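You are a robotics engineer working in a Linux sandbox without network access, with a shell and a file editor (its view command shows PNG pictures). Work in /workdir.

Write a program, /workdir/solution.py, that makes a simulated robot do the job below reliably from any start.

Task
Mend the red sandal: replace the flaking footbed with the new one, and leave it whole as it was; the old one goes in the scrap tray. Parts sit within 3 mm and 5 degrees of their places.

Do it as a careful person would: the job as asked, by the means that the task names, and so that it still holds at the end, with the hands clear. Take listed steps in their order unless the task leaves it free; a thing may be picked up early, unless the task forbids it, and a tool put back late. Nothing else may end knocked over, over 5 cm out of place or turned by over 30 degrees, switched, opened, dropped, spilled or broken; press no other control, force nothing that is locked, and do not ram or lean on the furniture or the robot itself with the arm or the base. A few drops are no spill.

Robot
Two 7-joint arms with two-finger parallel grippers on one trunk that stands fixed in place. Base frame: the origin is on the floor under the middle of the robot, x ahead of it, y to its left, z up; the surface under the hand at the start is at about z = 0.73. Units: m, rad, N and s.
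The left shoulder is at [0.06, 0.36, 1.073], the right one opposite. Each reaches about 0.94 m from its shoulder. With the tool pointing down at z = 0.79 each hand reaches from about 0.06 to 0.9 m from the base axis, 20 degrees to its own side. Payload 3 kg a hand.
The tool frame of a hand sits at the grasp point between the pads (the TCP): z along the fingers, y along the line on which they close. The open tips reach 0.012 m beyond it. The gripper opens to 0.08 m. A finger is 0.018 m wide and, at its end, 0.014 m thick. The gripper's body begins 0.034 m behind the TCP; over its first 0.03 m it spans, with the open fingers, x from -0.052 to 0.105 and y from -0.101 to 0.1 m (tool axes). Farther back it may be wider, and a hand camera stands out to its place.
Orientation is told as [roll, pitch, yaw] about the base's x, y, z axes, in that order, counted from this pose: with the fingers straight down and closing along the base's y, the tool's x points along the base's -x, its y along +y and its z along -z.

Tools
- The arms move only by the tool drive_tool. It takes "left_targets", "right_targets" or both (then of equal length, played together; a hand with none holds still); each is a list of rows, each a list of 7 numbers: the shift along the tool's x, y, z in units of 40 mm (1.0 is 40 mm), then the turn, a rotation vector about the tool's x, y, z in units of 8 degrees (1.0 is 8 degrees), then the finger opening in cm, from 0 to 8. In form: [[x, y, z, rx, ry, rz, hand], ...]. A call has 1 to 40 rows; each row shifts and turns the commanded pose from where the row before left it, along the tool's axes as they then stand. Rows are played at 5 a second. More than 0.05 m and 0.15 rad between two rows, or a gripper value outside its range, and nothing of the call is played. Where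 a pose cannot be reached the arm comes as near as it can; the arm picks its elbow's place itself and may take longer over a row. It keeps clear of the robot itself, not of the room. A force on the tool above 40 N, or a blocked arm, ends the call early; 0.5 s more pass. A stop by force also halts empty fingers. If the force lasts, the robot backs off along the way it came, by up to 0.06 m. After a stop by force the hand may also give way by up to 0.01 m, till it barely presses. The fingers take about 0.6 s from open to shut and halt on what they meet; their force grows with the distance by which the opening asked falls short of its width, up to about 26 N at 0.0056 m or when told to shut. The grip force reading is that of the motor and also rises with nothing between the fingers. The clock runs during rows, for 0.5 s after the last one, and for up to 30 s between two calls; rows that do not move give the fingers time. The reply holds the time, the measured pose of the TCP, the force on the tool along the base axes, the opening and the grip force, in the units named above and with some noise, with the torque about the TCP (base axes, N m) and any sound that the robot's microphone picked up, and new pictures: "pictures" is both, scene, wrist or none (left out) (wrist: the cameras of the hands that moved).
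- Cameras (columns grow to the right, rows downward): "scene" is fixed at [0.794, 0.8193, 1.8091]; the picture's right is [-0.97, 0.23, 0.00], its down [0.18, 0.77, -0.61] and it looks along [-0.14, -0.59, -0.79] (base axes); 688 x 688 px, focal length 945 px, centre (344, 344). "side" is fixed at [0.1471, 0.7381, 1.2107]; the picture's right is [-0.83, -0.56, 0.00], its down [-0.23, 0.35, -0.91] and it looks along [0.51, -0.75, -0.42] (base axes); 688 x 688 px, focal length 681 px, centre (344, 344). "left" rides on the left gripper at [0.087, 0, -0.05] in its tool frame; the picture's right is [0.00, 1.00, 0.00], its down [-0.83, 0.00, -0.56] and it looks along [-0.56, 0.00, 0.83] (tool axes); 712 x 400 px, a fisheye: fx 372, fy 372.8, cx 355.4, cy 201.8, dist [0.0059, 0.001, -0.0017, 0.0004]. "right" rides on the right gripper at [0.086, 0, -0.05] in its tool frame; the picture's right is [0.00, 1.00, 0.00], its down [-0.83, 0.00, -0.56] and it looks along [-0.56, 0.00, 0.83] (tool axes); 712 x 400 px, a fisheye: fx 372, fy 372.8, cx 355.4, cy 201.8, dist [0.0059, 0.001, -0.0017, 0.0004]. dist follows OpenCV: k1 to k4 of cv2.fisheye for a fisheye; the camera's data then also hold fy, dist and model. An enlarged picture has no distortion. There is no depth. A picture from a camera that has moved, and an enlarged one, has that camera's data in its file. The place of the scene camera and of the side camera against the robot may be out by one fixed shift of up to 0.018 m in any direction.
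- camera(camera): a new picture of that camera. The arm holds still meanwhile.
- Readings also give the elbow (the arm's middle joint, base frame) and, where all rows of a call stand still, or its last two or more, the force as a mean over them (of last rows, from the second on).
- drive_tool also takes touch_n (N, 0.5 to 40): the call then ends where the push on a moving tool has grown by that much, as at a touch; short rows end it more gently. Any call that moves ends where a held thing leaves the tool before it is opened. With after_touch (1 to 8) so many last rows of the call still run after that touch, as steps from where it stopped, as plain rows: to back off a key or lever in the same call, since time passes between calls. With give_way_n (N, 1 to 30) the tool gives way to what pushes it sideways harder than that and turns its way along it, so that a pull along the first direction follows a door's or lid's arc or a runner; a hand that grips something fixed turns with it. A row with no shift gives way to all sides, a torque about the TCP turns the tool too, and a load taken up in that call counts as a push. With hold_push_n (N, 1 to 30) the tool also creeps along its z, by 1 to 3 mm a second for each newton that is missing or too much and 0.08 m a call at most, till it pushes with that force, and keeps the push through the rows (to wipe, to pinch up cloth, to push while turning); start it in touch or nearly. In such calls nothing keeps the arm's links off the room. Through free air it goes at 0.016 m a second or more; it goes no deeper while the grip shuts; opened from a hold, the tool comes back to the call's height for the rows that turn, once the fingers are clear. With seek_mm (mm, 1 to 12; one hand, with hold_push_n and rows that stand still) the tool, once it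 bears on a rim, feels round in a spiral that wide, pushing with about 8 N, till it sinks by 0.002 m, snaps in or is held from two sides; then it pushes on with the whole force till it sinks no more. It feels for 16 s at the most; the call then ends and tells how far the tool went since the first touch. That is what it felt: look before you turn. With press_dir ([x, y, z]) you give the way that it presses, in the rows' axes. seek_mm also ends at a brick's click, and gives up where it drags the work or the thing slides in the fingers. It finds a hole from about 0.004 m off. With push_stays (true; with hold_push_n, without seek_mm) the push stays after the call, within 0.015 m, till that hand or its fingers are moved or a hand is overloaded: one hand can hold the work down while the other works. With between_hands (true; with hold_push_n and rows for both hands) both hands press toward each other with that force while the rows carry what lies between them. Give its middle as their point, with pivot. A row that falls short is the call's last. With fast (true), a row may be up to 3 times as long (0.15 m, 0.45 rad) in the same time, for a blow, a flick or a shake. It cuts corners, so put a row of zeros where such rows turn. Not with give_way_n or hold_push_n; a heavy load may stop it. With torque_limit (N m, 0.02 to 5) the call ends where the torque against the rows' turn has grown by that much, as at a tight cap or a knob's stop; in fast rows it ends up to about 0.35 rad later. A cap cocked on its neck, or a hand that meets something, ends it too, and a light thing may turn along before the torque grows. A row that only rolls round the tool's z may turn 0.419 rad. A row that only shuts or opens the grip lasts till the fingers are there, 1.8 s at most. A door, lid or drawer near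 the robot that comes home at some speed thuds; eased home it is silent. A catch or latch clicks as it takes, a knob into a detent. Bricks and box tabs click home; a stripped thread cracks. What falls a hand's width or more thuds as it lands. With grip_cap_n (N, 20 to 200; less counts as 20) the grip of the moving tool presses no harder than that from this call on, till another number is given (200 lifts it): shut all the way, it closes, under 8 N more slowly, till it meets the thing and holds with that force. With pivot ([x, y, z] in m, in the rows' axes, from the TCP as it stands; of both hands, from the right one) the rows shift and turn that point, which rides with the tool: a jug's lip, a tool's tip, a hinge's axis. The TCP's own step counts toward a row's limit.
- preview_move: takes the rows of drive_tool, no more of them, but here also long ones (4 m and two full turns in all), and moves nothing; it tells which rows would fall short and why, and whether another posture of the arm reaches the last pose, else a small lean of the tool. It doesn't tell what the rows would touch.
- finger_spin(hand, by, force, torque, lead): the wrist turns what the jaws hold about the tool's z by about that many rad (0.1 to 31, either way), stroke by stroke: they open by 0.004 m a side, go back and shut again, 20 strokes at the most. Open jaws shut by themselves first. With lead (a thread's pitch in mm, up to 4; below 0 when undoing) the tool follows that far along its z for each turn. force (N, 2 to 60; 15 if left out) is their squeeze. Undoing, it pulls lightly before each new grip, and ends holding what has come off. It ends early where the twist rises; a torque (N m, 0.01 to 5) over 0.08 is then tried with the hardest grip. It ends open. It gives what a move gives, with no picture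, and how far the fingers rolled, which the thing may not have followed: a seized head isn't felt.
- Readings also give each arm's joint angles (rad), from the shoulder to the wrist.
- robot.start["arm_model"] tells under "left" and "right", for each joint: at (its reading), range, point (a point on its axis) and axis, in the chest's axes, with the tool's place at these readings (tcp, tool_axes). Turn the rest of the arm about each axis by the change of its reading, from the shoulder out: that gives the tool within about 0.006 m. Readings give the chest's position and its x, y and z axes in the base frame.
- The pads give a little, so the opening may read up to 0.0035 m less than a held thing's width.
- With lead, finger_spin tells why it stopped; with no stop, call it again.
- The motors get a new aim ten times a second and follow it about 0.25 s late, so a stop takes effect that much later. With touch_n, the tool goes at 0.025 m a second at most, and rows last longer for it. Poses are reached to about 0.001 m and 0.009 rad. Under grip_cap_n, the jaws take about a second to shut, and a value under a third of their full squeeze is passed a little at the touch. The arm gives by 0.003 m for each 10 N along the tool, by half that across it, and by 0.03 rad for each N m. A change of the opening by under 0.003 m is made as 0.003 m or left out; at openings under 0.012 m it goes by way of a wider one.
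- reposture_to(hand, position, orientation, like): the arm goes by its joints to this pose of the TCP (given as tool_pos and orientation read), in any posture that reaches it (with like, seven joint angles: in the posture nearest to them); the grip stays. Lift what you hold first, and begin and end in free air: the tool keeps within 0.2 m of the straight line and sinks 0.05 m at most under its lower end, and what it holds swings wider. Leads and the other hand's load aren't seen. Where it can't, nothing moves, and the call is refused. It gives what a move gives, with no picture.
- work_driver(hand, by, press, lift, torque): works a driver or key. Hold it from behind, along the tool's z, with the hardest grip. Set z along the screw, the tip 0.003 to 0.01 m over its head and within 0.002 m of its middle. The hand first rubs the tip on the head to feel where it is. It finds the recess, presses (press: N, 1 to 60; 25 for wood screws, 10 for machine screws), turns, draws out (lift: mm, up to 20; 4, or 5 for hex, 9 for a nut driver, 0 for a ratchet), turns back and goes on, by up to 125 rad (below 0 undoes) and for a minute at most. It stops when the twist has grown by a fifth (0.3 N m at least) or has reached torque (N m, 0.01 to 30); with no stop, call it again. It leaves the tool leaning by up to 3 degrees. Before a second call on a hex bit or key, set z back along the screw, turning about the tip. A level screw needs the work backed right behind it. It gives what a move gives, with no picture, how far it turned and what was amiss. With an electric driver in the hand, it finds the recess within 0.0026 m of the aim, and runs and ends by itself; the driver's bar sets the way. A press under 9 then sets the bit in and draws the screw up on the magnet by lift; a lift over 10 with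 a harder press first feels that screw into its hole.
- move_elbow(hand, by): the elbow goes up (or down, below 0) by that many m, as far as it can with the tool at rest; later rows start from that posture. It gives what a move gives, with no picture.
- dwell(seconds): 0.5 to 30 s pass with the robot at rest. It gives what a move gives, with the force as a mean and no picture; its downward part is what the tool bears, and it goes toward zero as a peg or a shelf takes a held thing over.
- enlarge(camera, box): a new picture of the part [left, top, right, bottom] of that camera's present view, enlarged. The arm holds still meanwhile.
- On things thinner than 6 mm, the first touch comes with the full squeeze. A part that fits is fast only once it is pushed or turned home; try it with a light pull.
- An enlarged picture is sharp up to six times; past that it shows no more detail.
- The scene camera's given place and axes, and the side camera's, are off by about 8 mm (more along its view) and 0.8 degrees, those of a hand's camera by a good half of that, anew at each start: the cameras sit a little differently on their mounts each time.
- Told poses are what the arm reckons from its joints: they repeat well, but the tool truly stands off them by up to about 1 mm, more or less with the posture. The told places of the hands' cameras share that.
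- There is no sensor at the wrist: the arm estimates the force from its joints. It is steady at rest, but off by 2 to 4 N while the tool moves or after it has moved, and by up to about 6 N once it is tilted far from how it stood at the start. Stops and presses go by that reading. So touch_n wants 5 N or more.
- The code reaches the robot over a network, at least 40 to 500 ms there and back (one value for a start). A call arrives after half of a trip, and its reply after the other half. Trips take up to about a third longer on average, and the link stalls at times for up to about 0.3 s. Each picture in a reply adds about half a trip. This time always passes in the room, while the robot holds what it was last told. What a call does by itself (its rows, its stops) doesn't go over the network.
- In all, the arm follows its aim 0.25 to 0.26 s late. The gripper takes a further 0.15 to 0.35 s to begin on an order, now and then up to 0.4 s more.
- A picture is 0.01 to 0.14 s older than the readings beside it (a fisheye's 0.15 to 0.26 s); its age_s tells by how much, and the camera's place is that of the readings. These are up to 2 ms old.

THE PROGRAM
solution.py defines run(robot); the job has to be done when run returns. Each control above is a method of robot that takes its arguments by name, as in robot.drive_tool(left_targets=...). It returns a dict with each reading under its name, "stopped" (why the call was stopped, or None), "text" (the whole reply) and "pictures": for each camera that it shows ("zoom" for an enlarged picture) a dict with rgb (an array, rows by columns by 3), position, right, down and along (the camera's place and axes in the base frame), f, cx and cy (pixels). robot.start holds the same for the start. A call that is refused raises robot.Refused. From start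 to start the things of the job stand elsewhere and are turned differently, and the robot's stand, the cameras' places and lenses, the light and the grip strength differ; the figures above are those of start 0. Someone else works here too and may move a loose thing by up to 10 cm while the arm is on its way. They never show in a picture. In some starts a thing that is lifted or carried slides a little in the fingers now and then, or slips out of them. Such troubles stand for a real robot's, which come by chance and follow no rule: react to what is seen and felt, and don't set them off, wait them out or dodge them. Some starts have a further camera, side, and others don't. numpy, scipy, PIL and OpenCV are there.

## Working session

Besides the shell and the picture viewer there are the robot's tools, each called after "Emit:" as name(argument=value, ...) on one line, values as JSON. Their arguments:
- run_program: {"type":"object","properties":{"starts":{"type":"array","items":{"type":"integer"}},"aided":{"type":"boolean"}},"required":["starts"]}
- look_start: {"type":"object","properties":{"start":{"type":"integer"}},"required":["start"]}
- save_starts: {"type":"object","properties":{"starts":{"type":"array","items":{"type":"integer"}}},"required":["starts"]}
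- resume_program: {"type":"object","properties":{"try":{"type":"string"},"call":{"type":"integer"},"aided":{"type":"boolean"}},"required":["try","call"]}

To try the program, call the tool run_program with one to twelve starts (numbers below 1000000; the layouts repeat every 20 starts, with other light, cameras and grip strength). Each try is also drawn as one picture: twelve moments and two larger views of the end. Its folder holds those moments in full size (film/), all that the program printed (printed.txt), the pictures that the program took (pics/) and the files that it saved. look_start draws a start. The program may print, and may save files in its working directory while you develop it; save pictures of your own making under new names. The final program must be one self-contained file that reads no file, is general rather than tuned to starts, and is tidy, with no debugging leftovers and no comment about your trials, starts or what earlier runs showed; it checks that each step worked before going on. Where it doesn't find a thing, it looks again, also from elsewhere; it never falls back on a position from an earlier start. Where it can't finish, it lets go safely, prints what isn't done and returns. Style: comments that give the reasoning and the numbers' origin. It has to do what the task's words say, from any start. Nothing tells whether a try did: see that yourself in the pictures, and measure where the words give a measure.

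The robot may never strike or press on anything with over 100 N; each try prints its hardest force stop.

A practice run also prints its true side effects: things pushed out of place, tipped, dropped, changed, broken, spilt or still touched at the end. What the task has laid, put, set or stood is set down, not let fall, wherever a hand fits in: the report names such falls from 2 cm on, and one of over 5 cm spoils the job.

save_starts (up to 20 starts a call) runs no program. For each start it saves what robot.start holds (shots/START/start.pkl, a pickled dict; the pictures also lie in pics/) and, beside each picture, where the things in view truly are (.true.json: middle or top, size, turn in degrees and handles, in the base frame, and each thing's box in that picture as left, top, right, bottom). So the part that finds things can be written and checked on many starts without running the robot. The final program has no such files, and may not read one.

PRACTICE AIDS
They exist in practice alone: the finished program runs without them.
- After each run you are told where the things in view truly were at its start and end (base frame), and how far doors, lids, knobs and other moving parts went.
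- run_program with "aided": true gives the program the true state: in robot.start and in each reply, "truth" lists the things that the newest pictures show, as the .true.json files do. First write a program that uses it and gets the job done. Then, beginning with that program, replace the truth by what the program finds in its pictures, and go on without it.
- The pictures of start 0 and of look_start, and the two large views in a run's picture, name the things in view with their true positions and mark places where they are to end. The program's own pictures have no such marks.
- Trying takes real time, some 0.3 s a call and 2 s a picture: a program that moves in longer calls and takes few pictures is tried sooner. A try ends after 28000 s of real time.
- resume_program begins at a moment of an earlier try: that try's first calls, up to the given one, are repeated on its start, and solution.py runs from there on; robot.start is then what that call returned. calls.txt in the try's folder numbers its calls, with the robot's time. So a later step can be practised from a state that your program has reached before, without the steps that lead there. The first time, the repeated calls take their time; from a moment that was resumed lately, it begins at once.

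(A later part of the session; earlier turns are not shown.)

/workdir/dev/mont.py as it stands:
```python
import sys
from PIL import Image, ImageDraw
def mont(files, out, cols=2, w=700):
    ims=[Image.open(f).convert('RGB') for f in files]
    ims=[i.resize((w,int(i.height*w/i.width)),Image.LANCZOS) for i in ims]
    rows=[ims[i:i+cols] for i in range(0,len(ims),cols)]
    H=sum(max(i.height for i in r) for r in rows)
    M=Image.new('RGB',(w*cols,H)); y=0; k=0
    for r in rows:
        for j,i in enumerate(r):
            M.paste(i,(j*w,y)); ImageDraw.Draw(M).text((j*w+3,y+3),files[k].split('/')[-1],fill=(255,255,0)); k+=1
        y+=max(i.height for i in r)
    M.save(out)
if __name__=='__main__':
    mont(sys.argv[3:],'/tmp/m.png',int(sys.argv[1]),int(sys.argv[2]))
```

View /tmp/m.png

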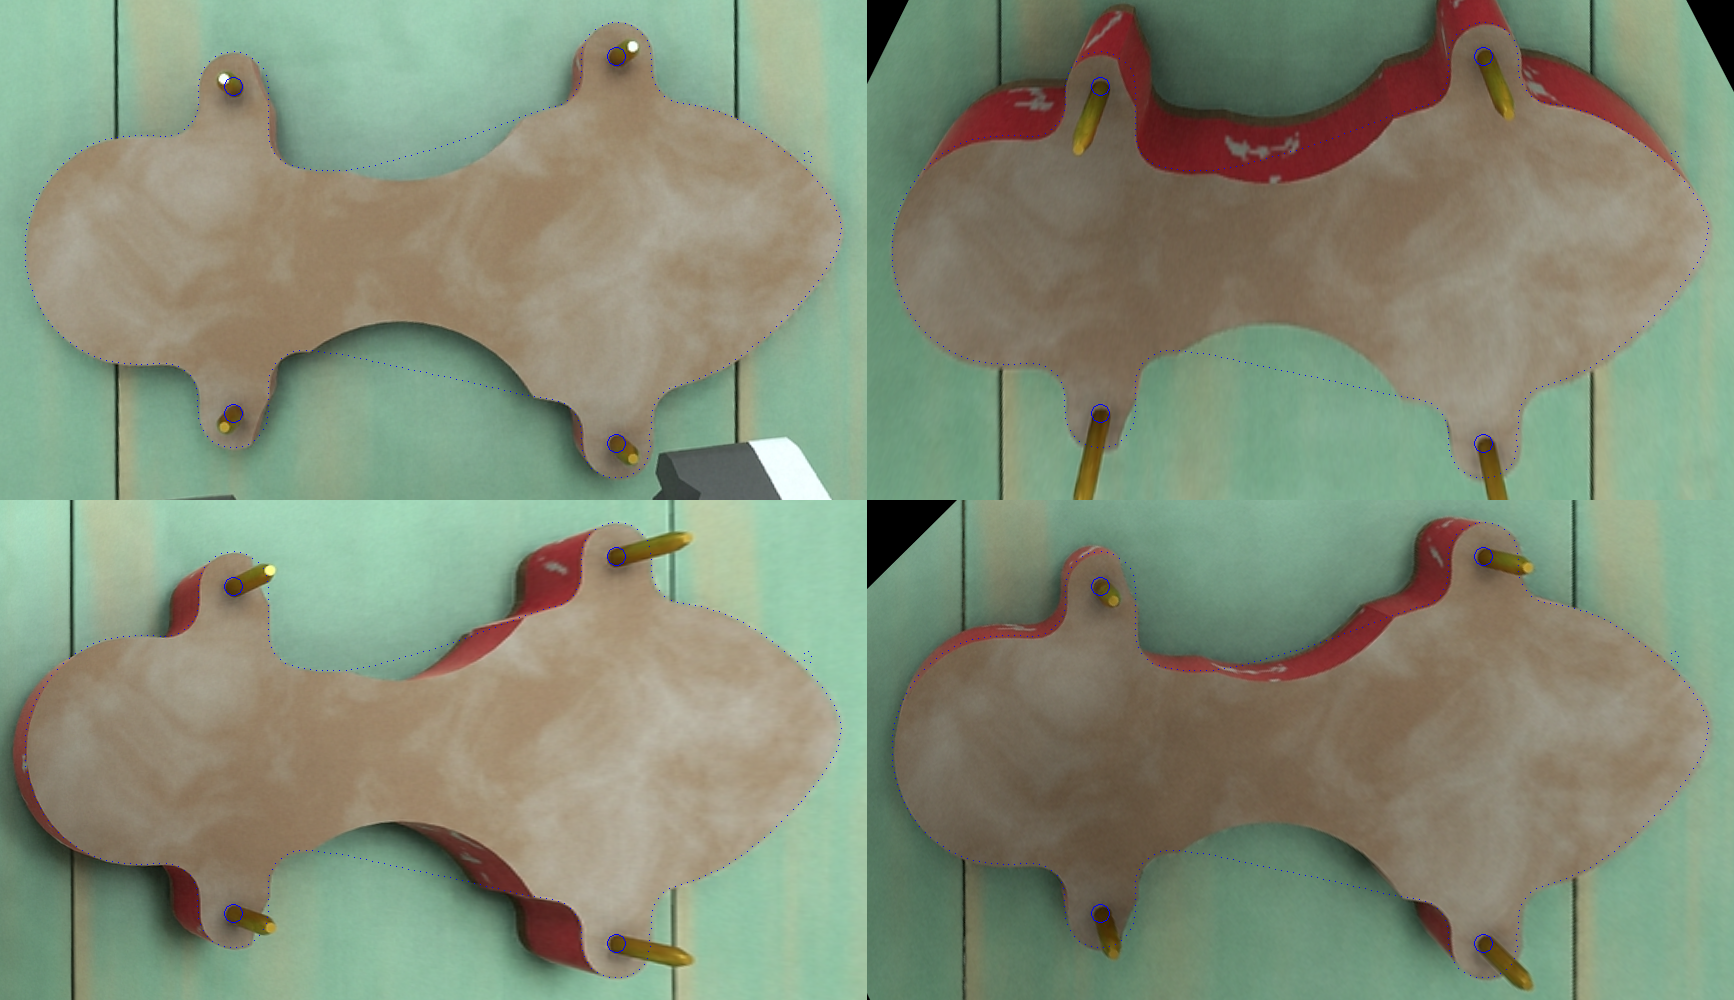

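```bash
cd /workdir; ls; ls dev runs; cat dev/base.py; cat dev/geo.py
```

```text
dev
pics
runs
shots
solution.py
start0
dev:
base.py
cal0.py
cal0L.npy
e1.py
e2.py
e3.py
e4.py
e5.py
e6.py
fb_outline.npy
geo.py
meas1.py
mont.py
nfpose.npy
stat0.py
vm.py

runs:
002_start0
003_start0
004_start0
005_start0
006_start0
007_start0
008_start0
import numpy as np, cv2, time, pickle, os
from scipy.spatial.transform import Rotation as Rot
R0 = np.diag([-1.0, 1.0, -1.0])
def Rz(a):
    c, s = np.cos(a), np.sin(a)
    return np.array([[c, -s, 0], [s, c, 0], [0, 0, 1.0]])
def ori2R(o):
    return Rot.from_euler('xyz', o).as_matrix() @ R0
def R2ori(R):
    return Rot.from_matrix(R @ R0.T).as_euler('xyz')
def down(yaw, pitch=0.0, roll=0.0):
    return ori2R([roll, pitch, yaw])
class Arm:
    def __init__(s, robot, name, state):
        s.robot, s.name, s.state = robot, name, state
        s.grip = 8.0
        s.cp, s.cR = s.p, s.R
    @property
    def r(s): return s.state['r']
    @property
    def p(s): return np.array(s.r[s.name + '_tool_pos'])
    @property
    def R(s): return ori2R(s.r[s.name + '_orientation'])
    @property
    def F(s): return np.array(s.r[s.name + '_ft_force'])
    @property
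    def gap(s): return s.r[s.name + '_finger_gap']
    def rows(s, p0, R0_, p1, R1, step=0.045, rstep=0.14, grip=None):
        rv = Rot.from_matrix(R0_.T @ R1).as_rotvec()
        n = max(1, int(np.ceil(max(np.linalg.norm(p1 - p0) / step, np.linalg.norm(rv) / rstep))))
        out = []
        Rc = R0_
        dR = Rot.from_rotvec(rv / n).as_matrix()
        for i in range(n):
            d = Rc.T @ ((p1 - p0) / n)
            out.append(list(d / 0.04) + list(np.degrees(rv / n) / 8) + [s.grip if grip is None else grip])
            Rc = Rc @ dR
        return [[float(x) for x in r] for r in out]
    def drive(s, rows, **kw):
        r = s.robot.drive_tool(**{s.name + '_targets': rows}, **kw)
        s.state['r'] = r
        for row in rows:
            s.cp = s.cp + s.cR @ (np.array(row[:3]) * 0.04)
            s.cR = s.cR @ Rot.from_rotvec(np.radians(np.array(row[3:6]) * 8)).as_matrix()
        if r['stopped'] or 'hold_push_n' in kw or 'give_way_n' in kw or np.linalg.norm(s.cp - s.p) > 0.012:
            print('  resync', s.name, np.round(s.cp - s.p, 4), extra(r))
            s.cp, s.cR = s.p, s.R
        return r
    def go(s, p, R=None, step=0.045, grip=None, **kw):
        if grip is not None: s.grip = grip
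        R = s.cR if R is None else R
        p = np.array(p, float)
        a, b = s.euler(s.cR), s.euler(R)
        n = max(1, int(np.ceil(max(np.linalg.norm(p - s.cp) / step, np.abs(b - a).sum() / 0.14))))
        rows = []
        for i in range(n):
            rows += s.rows(s.cp + (p - s.cp) * i / n, ori2R(a + (b - a) * i / n), s.cp + (p - s.cp) * (i + 1) / n, ori2R(a + (b - a) * (i + 1) / n), 0.05, 0.15)
        while rows:
            r = s.drive(rows[:40], **kw); rows = rows[40:]
            if r['stopped']: break
        return r
    def euler(s, R):
        e = R2ori(R); mid = -0.8 if s.name == 'left' else 0.8
        e[2] = (e[2] - mid + np.pi) % (2 * np.pi) - np.pi + mid
        return e
    def hand(s, g, n=1, **kw):
        s.grip = g
        return s.drive([[0, 0, 0, 0, 0, 0, g]] * n, **kw)
    def show(s, tag=''):
        r = s.r
        print(tag, 't=%.1f' % r['clock'], s.name, r[s.name + '_tool_pos'], r[s.name + '_orientation'], 'F', r[s.name + '_ft_force'], 'M', r[s.name + '_moment'], 'gap', s.gap, 'gf', r[s.name + '_gripper_force'], extra(r))
def truth(r, name):
    return [t for t in r['truth'] if t['name'] == name and 'centre' in t]
def proj(c, P):
    P = np.atleast_2d(P) - np.array(c['position'])
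    x, y, z = P @ np.array(c['right']), P @ np.array(c['down']), P @ np.array(c['along'])
    if c.get('model') == 'fisheye':
        rr = np.hypot(x, y); th = np.arctan2(rr, z); k = c['dist']
        td = th * (1 + k[0] * th**2 + k[1] * th**4 + k[2] * th**6 + k[3] * th**8)
        sc = td / np.maximum(rr, 1e-12)
        return np.stack([c['cx'] + c['f'] * x * sc, c['cy'] + c['fy'] * y * sc], 1)
    return np.stack([c['cx'] + c['f'] * x / z, c['cy'] + c.get('fy', c['f']) * y / z], 1)
def zoom(robot, cam, c, P, half):
    u, v = proj(c, P)[0]
    return robot.enlarge(camera=cam, box=[int(u - half), int(v - half), int(u + half), int(v + half)])

def pt(r, names=None):
    for t in r.get('truth', []):
        if 'centre' in t and (names is None or t['name'] in names): print('    ', t['name'], t['centre'], t['yaw'], t['tilt'])
def extra(r):
    return [l for l in r['text'].split('\n') if not l.startswith(('left_', 'right_', 'chest', 'clock'))] + [l for l in r['text'].split('\n') if 'mean' in l]
CAM_P = np.array([0.0865, 0, -0.05])
CAM_A = np.array([-0.5617, 0, 0.8274])
def view_pose(target, yaw, dist, elev):
    """tool pose whose camera looks at target from dist, heading yaw, elev deg below level"""
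    pitch = np.radians(elev) - np.arctan2(0.8274, 0.5617)
    R = down(yaw, pitch)
    cam = np.array(target) - dist * (R @ CAM_A)
    return cam - R @ CAM_P, R
def snap(robot, A, half=None, tag=''):
    if half is None:
        r = robot.camera(camera=A.name); c = r['pictures'][A.name]
    else:
        r = robot.enlarge(camera=A.name, box=[int(355 - half), int(202 - half), int(355 + half), int(202 + half)]); c = r['pictures']['zoom']
    keep(A, c, tag)
def keep(A, c, tag):
    n = len([f for f in os.listdir('.') if f.startswith('v_')])
    pickle.dump(dict(c=c, p=A.p, R=A.R, arm=A.name, gap=A.gap, tag=tag), open('v_%03d_%s.pkl' % (n, tag), 'wb'))
def extra(r):
    return [l[:60] for l in r['text'].split('\n') if not l.startswith(('left', 'right', 'chest', 'clock'))] + [l for l in r['text'].split('\n') if 'mean' in l]

def extra(r):
    return [l[:200] for l in r['text'].split('\n') if not l.startswith(('left_', 'right_', 'chest', 'clock', 'stops so', 'left joints', 'right joints'))]
import numpy as np, cv2, pickle, glob
from scipy.spatial.transform import Rotation as Rot
from scipy.optimize import least_squares
def load(f): return pickle.load(open(f,'rb'))
def camRt(c, cal=None):
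    R=np.stack([c['right'],c['down'],c['along']],1); u,s,vt=np.linalg.svd(R); R=u@vt
    t=np.array(c['position'],float)
    if cal is not None:
        t=t+R@cal[:3]; R=R@Rot.from_rotvec(cal[3:6]).as_matrix()
    return R,t
def proj(c,P,cal=None):
    R,t=camRt(c,cal); Q=(np.asarray(P)-t)@R
    x,y,z=Q[...,0],Q[...,1],Q[...,2]
    if c.get('model')=='fisheye':
        rr=np.hypot(x,y); th=np.arctan2(rr,z); k=c['dist']
        sc=th*(1+k[0]*th**2+k[1]*th**4+k[2]*th**6+k[3]*th**8)/np.maximum(rr,1e-12)
        return np.stack([c['cx']+c['f']*x*sc,c['cy']+c['fy']*y*sc],-1)
    return np.stack([c['cx']+c['f']*x/z,c['cy']+c.get('fy',c['f'])*y/z],-1)
def rays(c,uv,cal=None):
    R,t=camRt(c,cal); uv=np.asarray(uv,float)
    x=(uv[...,0]-c['cx'])/c['f']; y=(uv[...,1]-c['cy'])/c.get('fy',c['f'])
    if c.get('model')=='fisheye':
        td=np.hypot(x,y); th=td.copy(); k=c['dist']
        for i in range(5): th=td/(1+k[0]*th**2+k[1]*th**4+k[2]*th**6+k[3]*th**8)
        s=np.sin(th)/np.maximum(td,1e-12); d=np.stack([x*s,y*s,np.cos(th)],-1)
    else: d=np.stack([x,y,np.ones_like(x)],-1)
    return t,d@R.T
def onplane(c,uv,z,cal=None):
    t,d=rays(c,uv,cal); return t+d*((z-t[2])/d[...,2])[...,None]
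def rect(c,z,x0,x1,y0,y1,res,cal=None,pose=(0,0,0)):
    """image columns = local x, rows = local y downward from y1"""
    X,Y=np.meshgrid(np.arange(x0,x1,res),np.arange(y1,y0,-res))
    cs,sn=np.cos(pose[2]),np.sin(pose[2])
    P=np.stack([pose[0]+cs*X-sn*Y,pose[1]+sn*X+cs*Y,np.full_like(X,z)],-1)
    uv=proj(c,P,cal).astype(np.float32)
    return cv2.remap(c['rgb'],uv[...,0],uv[...,1],cv2.INTER_LINEAR)
def sample(img,uv):
    uv=np.asarray(uv,np.float32); sh=uv.shape[:-1]; uv=uv.reshape(-1,sh[-1],2) if len(sh)>1 else uv[None]
    o=cv2.remap(img.astype(np.float32),uv[...,0],uv[...,1],cv2.INTER_LINEAR,borderMode=cv2.BORDER_REPLICATE)
    return o.reshape(sh+o.shape[2:])
```

```bash
cd /workdir; cat dev/e5.py; cat dev/e6.py; cat dev/cal0.py; cat dev/meas1.py; cat shots/0/pics/000_scene.true.json | head -c 3000
```

```text
def run(robot):
    st = {'r': robot.start}
    L, Rr = Arm(robot, 'left', st), Arm(robot, 'right', st)
    T = robot.start
    ts = truth(T, 'toe strap')[0]
    psi = np.radians(ts['yaw'])
    p = np.array(ts['centre'])
    nf = np.array(truth(T, 'new footbed')[0]['centre'])
    for yaw, dist, elev, half in [(0, 0.26, 90, 190), (-0.8, 0.26, 60, 190), (-1.57, 0.26, 50, 190), (-1.57, 0.26, 90, 190), (-2.4, 0.26, 75, 190), (-3.14, 0.26, 85, 190), (-1.57, 0.18, 80, None), (0, 0.2, 56, None), (0.8, 0.26, 60, 190),(1.4, 0.26, 70, 190)]:
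        L.go(*view_pose(nf, yaw, dist, elev)); L.show()
        snap(robot, L, half, 'nf')
    L.go([0.5, 0.35, 0.95], down(0))
    L.go([0.5, 0.35, 0.95], down(-np.pi / 2))
    Rr.go([p[0], p[1], 0.86], down(psi + np.pi / 2), grip=5.5)
    Rr.go([p[0], p[1], 0.795], touch_n=8); Rr.show()
    Rr.hand(0.0); Rr.show()
    W = np.array([0.50, 0.07, 0.0])
    r = Rr.go([W[0] + 0.0545, W[1], 0.795], down(np.pi / 2 + 0.02), step=0.01)
    Rr.hand(5.5)
    r = Rr.go([W[0] + 0.0545, W[1], 0.86], pictures='scene'); pt(r, ['red sandal sole', 'brass cap'])
    caps = [np.array(t['centre']) for t in truth(r, 'brass cap')]
    W = np.array(truth(r, 'red sandal sole')[0]['centre']) * [1, 1, 0]
    Rr.go([0.5, -0.25, 0.95], down(np.pi / 2))
    for dx, yaw, dist, elev, half in [(0, -1.57, 0.27, 90, 190), (-0.075, -1.57, 0.22, 90, 130), (0.055, -1.57, 0.22, 90, 130), (0, -1.57, 0.27, 40, 190), (0, 0, 0.27, 50, 190)]:
        L.go(*view_pose(W + [dx, 0, 0.76], yaw, dist, elev)); L.show()
        snap(robot, L, half, 'whole')
    L.go([0.5, 0.25, 0.9], down(-np.pi / 2))
    tilt = np.radians(15)
    for P, H, sg in [(L, Rr, 1), (Rr, L, -1)]:
        H.go([W[0] + 0.0545, W[1] - sg * 0.1, 0.86], down(sg * np.pi / 2, -np.radians(30)), grip=0.0)
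        H.go([W[0] + 0.0545, W[1] - 0.0, 0.82]); H.show()
        r = H.go([W[0] + 0.0545, W[1] - 0.0, 0.80], touch_n=6); H.show()
        r = H.go(H.cp - [0, 0, 0.006], step=0.002); H.show('hold')
        for c in [c for c in caps if (c[1] - W[1]) * sg > 0]:
            RL = down(-sg * np.pi / 2, -tilt)
            z = RL[:, 2]
            tip = np.array([c[0], c[1], 0.7610])
            tcp = tip - 0.012 * z
            P.go(tcp - 0.06 * z + [0, sg * 0.01, 0], RL, grip=2.6); P.show(); H.show('   ')
            P.go(tcp - 0.02 * z)
            r = P.go(tcp, touch_n=8); P.show()
            P.hand(0.0); P.show()
            for i in range(5):
                r = P.go(P.cp + [0, 0, 0.002]); P.show(i); H.show('   ')
            P.go(P.cp + [0, 0, 0.01])
            q = tcp + [0.02, sg * 0.08, -0.027]
            P.go(q + [0, 0, 0.05]); P.go(q + [0, 0, 0.004])
            r = P.go(q - [0, 0, 0.004], touch_n=5); P.show()
            P.hand(2.6)
            r = P.go(P.cp + [0, 0, 0.09], pictures='scene'); pt(r, ['red sandal sole', 'brass cap'])
        H.go(H.cp + [0, 0, 0.03])
        P.go([0.5, W[1] + sg * 0.22, 0.9], down(-sg * np.pi / 2))
        H.go([0.5, W[1] - sg * 0.22, 0.9], down(sg * np.pi / 2))
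def run(robot):
    st = {'r': robot.start}
    L, Rr = Arm(robot, 'left', st), Arm(robot, 'right', st)
    W = np.array([0.4992, 0.071, 0])
    Rr.go([0.45, -0.3, 0.95], down(0), grip=8.0)
    def views(P, tag, lst):
        for yaw, dist, elev, half in lst:
            p, R = view_pose(P, yaw, dist, elev)
            L.go([L.cp[0], L.cp[1], max(L.cp[2], 0.88)]); L.go([p[0], p[1], max(p[2], 0.88)], R); L.go(p); snap(robot, L, half, tag)
    def carry(src, yaw, op, dst, dz):
        R = down(yaw)
        L.go([L.cp[0], L.cp[1], 0.9]); L.go([src[0], src[1], 0.9], R, grip=op)
        L.go(src + [0, 0, 0.02]); L.go(src, touch_n=8); L.show('at')
        L.hand(0.0); L.show('grip'); snap(robot, L, None, 'grip')
        for i in range(4):
            L.go(L.cp + [0, 0, 0.003]); L.show(i)
        r = L.go(L.cp + [0, 0, 0.02], pictures='scene'); pt(r); snap(robot, L, None, 'held')
        q = np.array([dst[0], dst[1], src[2] + dz])
        L.go([q[0], q[1], L.cp[2]], step=0.03); L.go(q + [0, 0, 0.004]); L.go(q - [0, 0, 0.004], step=0.001, touch_n=5); L.show('set')
        L.hand(op); L.go(L.cp + [0, 0, 0.06])
    views(W + [0.0545, 0.058, 0.76], 'post', [(-1.57, 0.16, 45, 60)])
    carry(W + [-0.082, 0, 0.819], 0, 8.0, [0.40, 0.34], -0.024)
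    views([0.405, 0.34, 0.76], 'ankle', [(0, 0.23, 90, 120), (-1.57, 0.23, 35, 120), (-2.9, 0.23, 45, 120), (-0.8, 0.23, 55, 120), (1.2, 0.23, 45, 120), (0, 0.23, 55, 120)])
    carry(W + [0.0545, 0, 0.795], -np.pi / 2, 5.5, [0.60, 0.54], -0.024)
    views([0.60, 0.54, 0.745], 'toe', [(0, 0.2, 90, 140), (0, 0.2, 30, 140), (-1.57, 0.2, 45, 120), (-0.8, 0.2, 55, 130)])
    views(W + [-0.0905, 0, 0.76], 'pad', [(-1.57, 0.16, 45, 70)])
    carry(W + [-0.0905, 0, 0.768], 0, 5.0, [0.50, 0.46], -0.019)
    views([0.50, 0.46, 0.738], 'pad', [(-1.57, 0.16, 90, 70), (-1.57, 0.16, 25, 70)])
    views(W + [0, 0, 0.75], 'old', [(-1.57, 0.25, 90, 190), (-1.57, 0.25, 40, 190)])
    L.go([0.45, 0.25, 0.95], down(0))
    src = W + [-0.022, 0, 0.758]
    Rr.go(src + [0, 0, 0.1], down(0), grip=7.5)
    Rr.go(src + [0, 0, 0.02]); Rr.go(src, touch_n=8); Rr.show('at')
    Rr.hand(0.0); Rr.show('grip'); snap(robot, Rr, None, 'grip')
    for i in range(4):
        Rr.go(Rr.cp + [0, 0, 0.004]); Rr.show(i)
    r = Rr.go(Rr.cp + [0, 0, 0.02], pictures='scene'); pt(r); snap(robot, Rr, None, 'held')
    Rr.go([0.584 - 0.022, -0.197, Rr.cp[2]], down(np.radians(-5)), step=0.03)
    Rr.go([0.584 - 0.022, -0.197, 0.752]); Rr.go([0.584 - 0.022, -0.197, 0.735], step=0.001, touch_n=5); Rr.show('set')
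    Rr.hand(7.5); r = Rr.go(Rr.cp + [0, 0, 0.15], pictures='scene'); pt(r)
    views(W + [0, 0, 0.745], 'sole', [(-1.57, 0.25, 90, 190), (-1.57, 0.25, 35, 190), (0, 0.25, 45, 190), (-0.8, 0.25, 55, 190)])
    views(W + [0.0545, 0.058, 0.757], 'post', [(-1.57, 0.16, 30, 60)])
    views([0.574, 0.209, 0.736], 'cap', [(-1.57, 0.16, 30, 60), (0, 0.16, 60, 60)])
import sys; sys.path.insert(0,'dev')
from geo import *
V=[load(f) for f in sorted(glob.glob('runs/006_start0/v_*nf.pkl'))]
H=np.array([[0.0545,0.058],[0.0545,-0.058],[-0.0595,0.049],[-0.0595,-0.049],[-0.0905,0]])+[0.622,0.34]
rad=[0.0035]*4+[0.009]
z=0.751
obs=[]
for v in V:
    c=v['c']; g=c['rgb'].astype(np.float32); lum=g[...,0]+g[...,1]
    o=[]
    for h,r in zip(H,rad):
        W=0.016 if r>0.005 else 0.013; res=0.0001
        im=rect(dict(c,rgb=lum),z,h[0]-W,h[0]+W,h[1]-W,h[1]+W,res)
        hi=np.percentile(im,90); m=(im<0.8*hi).astype(np.uint8)
        n,lab,stt,cen=cv2.connectedComponentsWithStats(m)
        best=None
        for k in range(1,n):
            a=stt[k,4]*res*res
            if 0.6<a/(np.pi*r*r)<1.6 and stt[k,0]>0 and stt[k,1]>0 and stt[k,0]+stt[k,2]<m.shape[1] and stt[k,1]+stt[k,3]<m.shape[0]: best=k
        if best is None: o.append(None); continue
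        p=np.array([h[0]-W+cen[best][0]*res,h[1]+W-cen[best][1]*res,z])
        # refine by strongest falling edge from outside
        for it in range(2):
            a=np.linspace(0,2*np.pi,48,endpoint=False); rs=r+np.linspace(-0.002,0.002,41)
            P=p+np.stack([np.cos(a)[:,None]*rs,np.sin(a)[:,None]*rs,0*a[:,None]*rs],-1)
            pr=sample(lum,proj(c,P)); d=np.gradient(cv2.GaussianBlur(pr,(0,0),1.5,sigmaY=0.01),axis=1)
            e=rs[d.argmax(1)]; Q=np.stack([np.cos(a)*e,np.sin(a)*e],1)
            s=least_squares(lambda x:np.hypot(*(Q-x[:2]).T)-x[2],[0,0,r],loss='soft_l1',f_scale=1e-4).x
            p[:2]+=s[:2]
        o.append((proj(c,p),s[2]))
    obs.append(o); print([None if q is None else round(q[1]*2000,2) for q in o])
def res(x):
    cal=x[:6]; zz=x[6]; P=np.c_[x[7:].reshape(5,2),np.full(5,zz)]; out=[]
    for v,o in zip(V,obs):
        for k,q in enumerate(o):
            if q is not None:
                out+=list((proj(v['c'],P[k],cal)-q[0])*np.linalg.norm(P[k]-v['c']['position'])/v['c']['f']*1000)
    return np.array(out)
x0=np.r_[np.zeros(6),z,H.ravel()]
s=least_squares(res,x0,x_scale=1e-3,loss='soft_l1',f_scale=0.3)
print('cal mm',s.x[:3]*1000,'deg',np.degrees(s.x[3:6]),'z',s.x[6]); P=s.x[7:].reshape(5,2); print((P-[0.622,0.34])*1000); print('rms',np.sqrt(np.mean(s.fun**2)))
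C=np.linalg.inv(s.jac.T@s.jac)*np.mean(s.fun**2); print('sd',np.sqrt(np.diag(C))[:7]*1000)
print(np.round(s.fun.reshape(-1,2)[:,0],2)); print(np.round(s.fun.reshape(-1,2)[:,1],2))
np.save('dev/cal0L.npy',s.x[:6])
M=np.array([[0.055,0.058],[0.055,-0.058],[-0.060,0.049],[-0.060,-0.049],[-0.090,0]])
def res2(x,zfix=None):
    a=x[9]; P=M@np.array([[np.cos(a),np.sin(a)],[-np.sin(a),np.cos(a)]])+x[7:9]
    return np.r_[res(np.r_[x[:7],P.ravel()]), 0 if zfix is None else (x[6]-zfix)*1e5]
for zf in (None,0.751):
    s=least_squares(res2,np.r_[np.zeros(6),z,0.622,0.34,0],x_scale=1e-3,loss='soft_l1',f_scale=0.3,args=(zf,))
    print('cal mm',s.x[:3]*1000,'deg',np.degrees(s.x[3:6]),'z',s.x[6],s.x[7:]); print('rms',np.sqrt(np.mean(s.fun**2)))
    C=np.linalg.inv(s.jac.T@s.jac)*np.mean(s.fun**2); print('sd',np.sqrt(np.diag(C))*1000)
np.save('dev/cal0L.npy',s.x[:6]); np.save('dev/nfpose.npy',s.x[7:])
from PIL import Image
ims=[rect(V[k]['c'],0.751,-0.13,0.13,-0.075,0.075,0.0003,s.x[:6],s.x[7:]) for k in (3,4,0,2)]
Image.fromarray(np.vstack([np.hstack(ims[:2]),np.hstack(ims[2:])])).save('/tmp/m.png')
s=least_squares(res2,np.r_[np.zeros(6),z,0.622,0.34,0],x_scale=1e-3,loss='soft_l1',f_scale=0.3,args=(None,))
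print(s.x*1000); np.save('dev/cal0L.npy',s.x[:6]); np.save('dev/nfpose.npy',s.x[6:])
import sys; sys.path.insert(0,'dev')
from geo import *
from PIL import Image, ImageDraw
from scipy.ndimage import gaussian_filter1d
cal=np.load('dev/cal0L.npy'); q=np.load('dev/nfpose.npy'); z=q[0]; pose=q[1:]
V=[load(f) for f in sorted(glob.glob('runs/006_start0/v_*nf.pkl'))]
res=0.0002
def outline(views,z,pose,maskf,feat):
    im=rect(views[0]['c'],z,-0.13,0.13,-0.075,0.075,res,cal,pose).astype(np.float32)
    m=maskf(cv2.GaussianBlur(im,(0,0),1.5)).astype(np.uint8)
    m=cv2.morphologyEx(m,cv2.MORPH_OPEN,np.ones((9,9)))
    c=max(cv2.findContours(m,cv2.RETR_EXTERNAL,cv2.CHAIN_APPROX_NONE)[0],key=len)[:,0].astype(float)
    P=np.c_[-0.13+c[:,0]*res,0.075-c[:,1]*res]; P=gaussian_filter1d(P,4,axis=0,mode='wrap')[::3]
    if np.cross(np.c_[P,0*P[:,0]],np.c_[np.roll(P,-1,0),0*P[:,0]])[:,2].sum()<0: P=P[::-1]
    for it in range(3):
        T=np.roll(P,-2,0)-np.roll(P,2,0); T/=np.linalg.norm(T,axis=1)[:,None]; N=np.c_[T[:,1],-T[:,0]]
        ss=np.linspace(-0.0012,0.0012,25); E=[]
        for v in views:
            Q=P[:,None]+N[:,None]*ss[None,:,None]; a=pose[2]
            W=np.concatenate([Q@np.array([[np.cos(a),np.sin(a)],[-np.sin(a),np.cos(a)]])+pose[:2],np.full(Q.shape[:2]+(1,),z)],-1)
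            pr=sample(v['c']['rgb'],proj(v['c'],W,cal))
            d=np.linalg.norm(gaussian_filter1d(pr,2,axis=1,order=1,mode='nearest'),axis=2)
            d=gaussian_filter1d(d,1,axis=0,mode='wrap'); w=np.maximum(d-0.8*d.max(1,keepdims=True),0)
            E.append((w*ss).sum(1)/w.sum(1))
        e=np.median(E,0); P=gaussian_filter1d(P+N*e[:,None],1.0,axis=0,mode='wrap')
    return P
P=outline([V[k] for k in (3,4,0,5,9,8)],z,pose,lambda im:(im[...,0]>0.9*im[...,1])&(im[...,0]>110),None)
np.save('dev/fb_outline.npy',P); print(P.min(0),P.max(0))
A=cv2.approxPolyDP((P*1000).astype(np.float32),0.2,True)[:,0]; print(len(A)); print(np.round(A,1).tolist())
S=[load(f) for f in sorted(glob.glob('runs/008_start0/v_*sole.pkl'))]
ims=[rect(v['c'],z-0.002,-0.13,0.13,-0.075,0.075,0.0003,cal,(0.4995,0.0752,0)) for v in S]
I=Image.fromarray(np.vstack([np.hstack(ims[:2]),np.hstack(ims[2:])])); D=ImageDraw.Draw(I)
for ox in (0,867):
  for oy in (0,500):
    for p in P[::3]: D.point((ox+(p[0]+0.13)/0.0003,oy+(0.075-p[1])/0.0003),fill=(0,0,255))
    for p in [[0.055,0.058],[0.055,-0.058],[-0.060,0.049],[-0.060,-0.049]]:
        u,v=ox+(p[0]+0.13)/0.0003,oy+(0.075-p[1])/0.0003; D.ellipse([u-9,v-9,u+9,v+9],outline=(0,0,255))
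I.save('/tmp/m.png')
{"time_s": 0.0, "things": [{"name": "red sandal sole", "centre": [0.611, 0.072, 0.747], "size": [0.245, 0.137, 0.034], "yaw": -92.0, "tilt": 0, "foot_top_z": [0.73, 0.764], "box": [285, 335, 392, 451]}, {"name": "new footbed", "centre": [0.622, 0.34, 0.748], "size": [0.245, 0.137, 0.005], "yaw": 0.0, "tilt": 0, "foot_top_z": [0.746, 0.751], "box": [285, 491, 480, 608]}, {"name": "heel pad", "centre": [0.613, 0.162, 0.757], "size": [0.036, 0.036, 0.015], "yaw": -92.0, "tilt": 0, "foot_top_z": [0.749, 0.764], "box": [341, 407, 368, 430]}, {"name": "toe strap", "centre": [0.609, 0.017, 0.775], "size": [0.038, 0.137, 0.041], "yaw": -92.0, "tilt": 0, "foot_top_z": [0.754, 0.795], "box": [285, 308, 379, 351]}, {"name": "ankle strap", "centre": [0.613, 0.15, 0.786], "size": [0.085, 0.119, 0.064], "yaw": -92.0, "tilt": 0, "foot_top_z": [0.754, 0.818], "box": [306, 361, 393, 440]}, {"name": "brass cap", "centre": [0.551, 0.019, 0.763], "size": [0.014, 0.014, 0.012], "yaw": -92.0, "tilt": 0, "foot_top_z": [0.757, 0.769], "box": [367, 322, 377, 333]}, {"name": "brass cap", "centre": [0.667, 0.015, 0.763], "size": [0.014, 0.014, 0.012], "yaw": -92.0, "tilt": 0, "foot_top_z": [0.757, 0.769], "box": [287, 335, 297, 347]}, {"name": "brass cap", "centre": [0.563, 0.133, 0.763], "size": [0.014, 0.014, 0.012], "yaw": -92.0, "tilt": 0, "foot_top_z": [0.757, 0.769], "box": [380, 387, 390, 400]}, {"name": "brass cap", "centre": [0.661, 0.13, 0.763], "size": [0.014, 0.014, 0.012], "yaw": -92.0, "tilt": 0, "foot_top_z": [0.757, 0.769], "box": [308, 400, 319, 413]}, {"name": "flaking footbed", "centre": [0.611, 0.072, 0.751], "size": [0.245, 0.137, 0.005], "yaw": -92.0, "tilt": 0, "foot_top_z": [0.749, 0.754], "box": [285, 303, 392, 444]}, {"name": "scrap tray", "top": [0.584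, -0.197, 0.734], "size": [0.179, 0.294], "yaw": -95.0}, {"name": "scrap tray", "centre": [0.584, -0.197, 0.745], "size": [0.185, 0.3, 0.03], "yaw": -95.0, "tilt": 0, "foot_top_z": [0.73, 0.76], "box": [216, 178, 421, 294]}]}
```

View /workdir/start0/pics/000_scene.png

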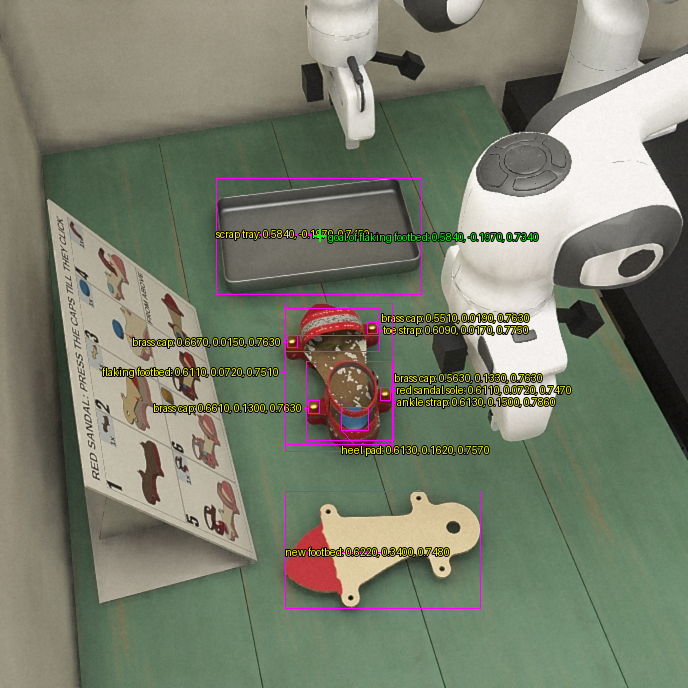

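```bash
cd /workdir; cat dev/vm.py; python3 dev/vm.py 3 520 runs/008_start0/v_00[3-8]*.pkl
```

```text
import sys,pickle
from PIL import Image
sys.path.insert(0,'/workdir/dev')
from mont import mont
fs=[]
for f in sys.argv[3:]:
    o='/tmp/'+f.split('/')[-1][:-4]+'.png'
    Image.fromarray(pickle.load(open(f,'rb'))['c']['rgb']).save(o); fs.append(o)
mont(fs,'/tmp/m.png',int(sys.argv[1]),int(sys.argv[2]))
```

View /tmp/m.png

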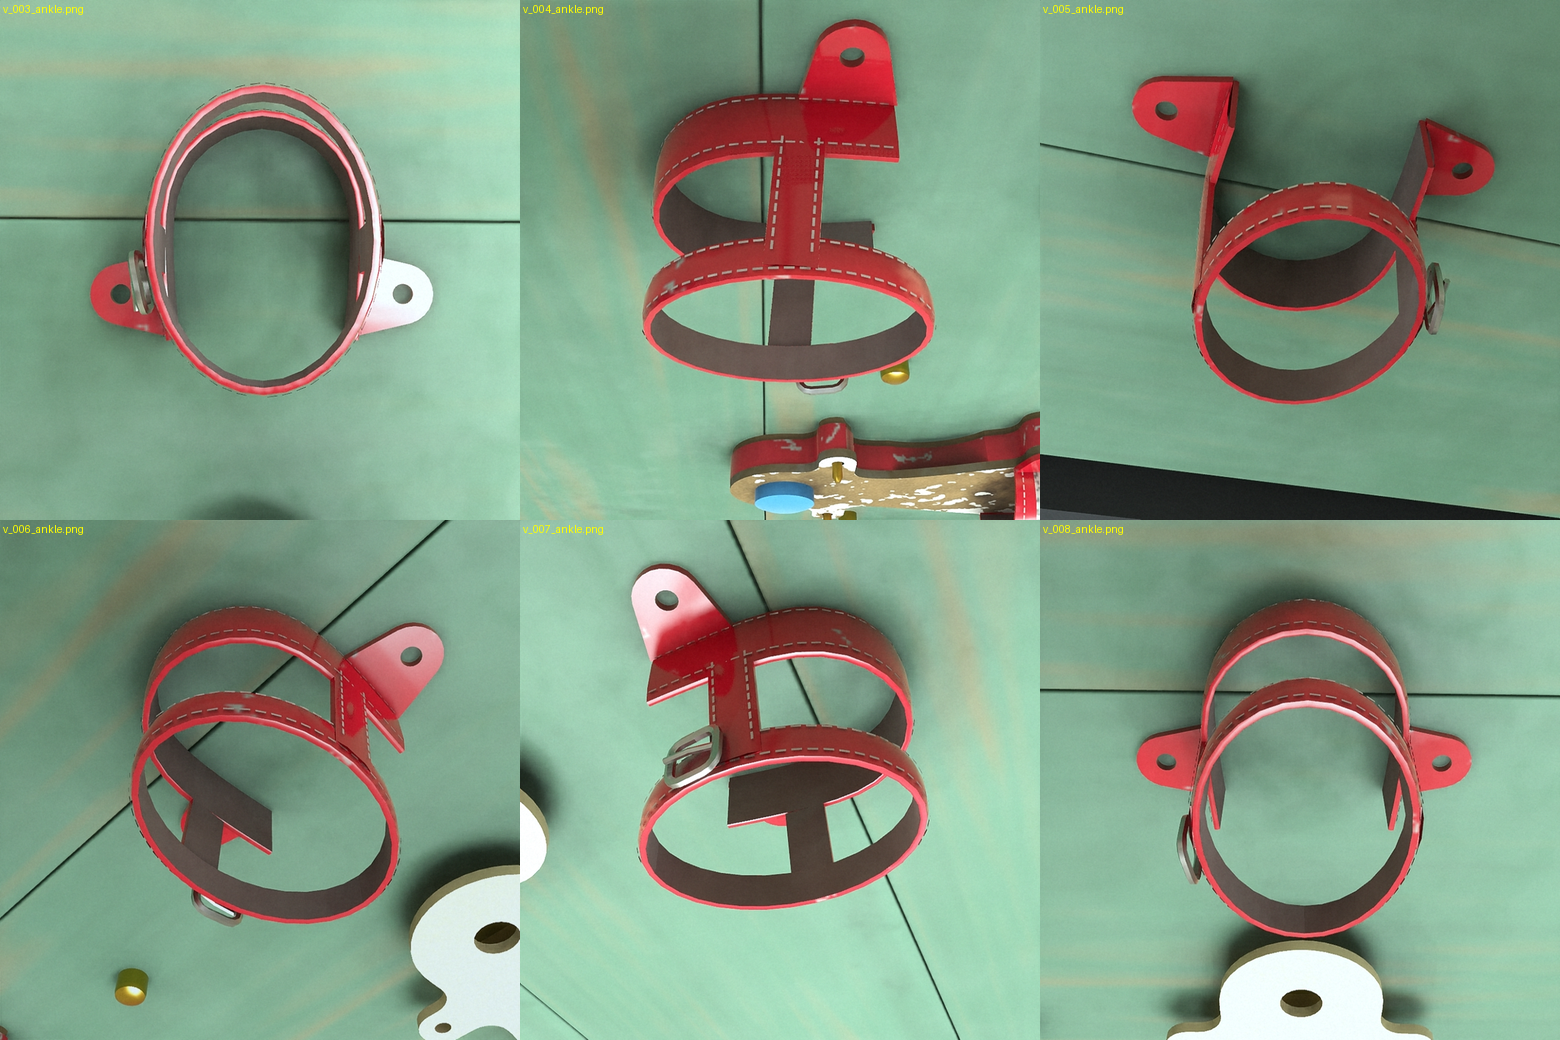

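```bash
cd /workdir; python3 dev/vm.py 4 420 runs/008_start0/v_01[1-4]*.pkl runs/006_start0/v_01[0-4]*.pkl runs/008_start0/v_02[4-6]*.pkl
```

```text
(no output)
```

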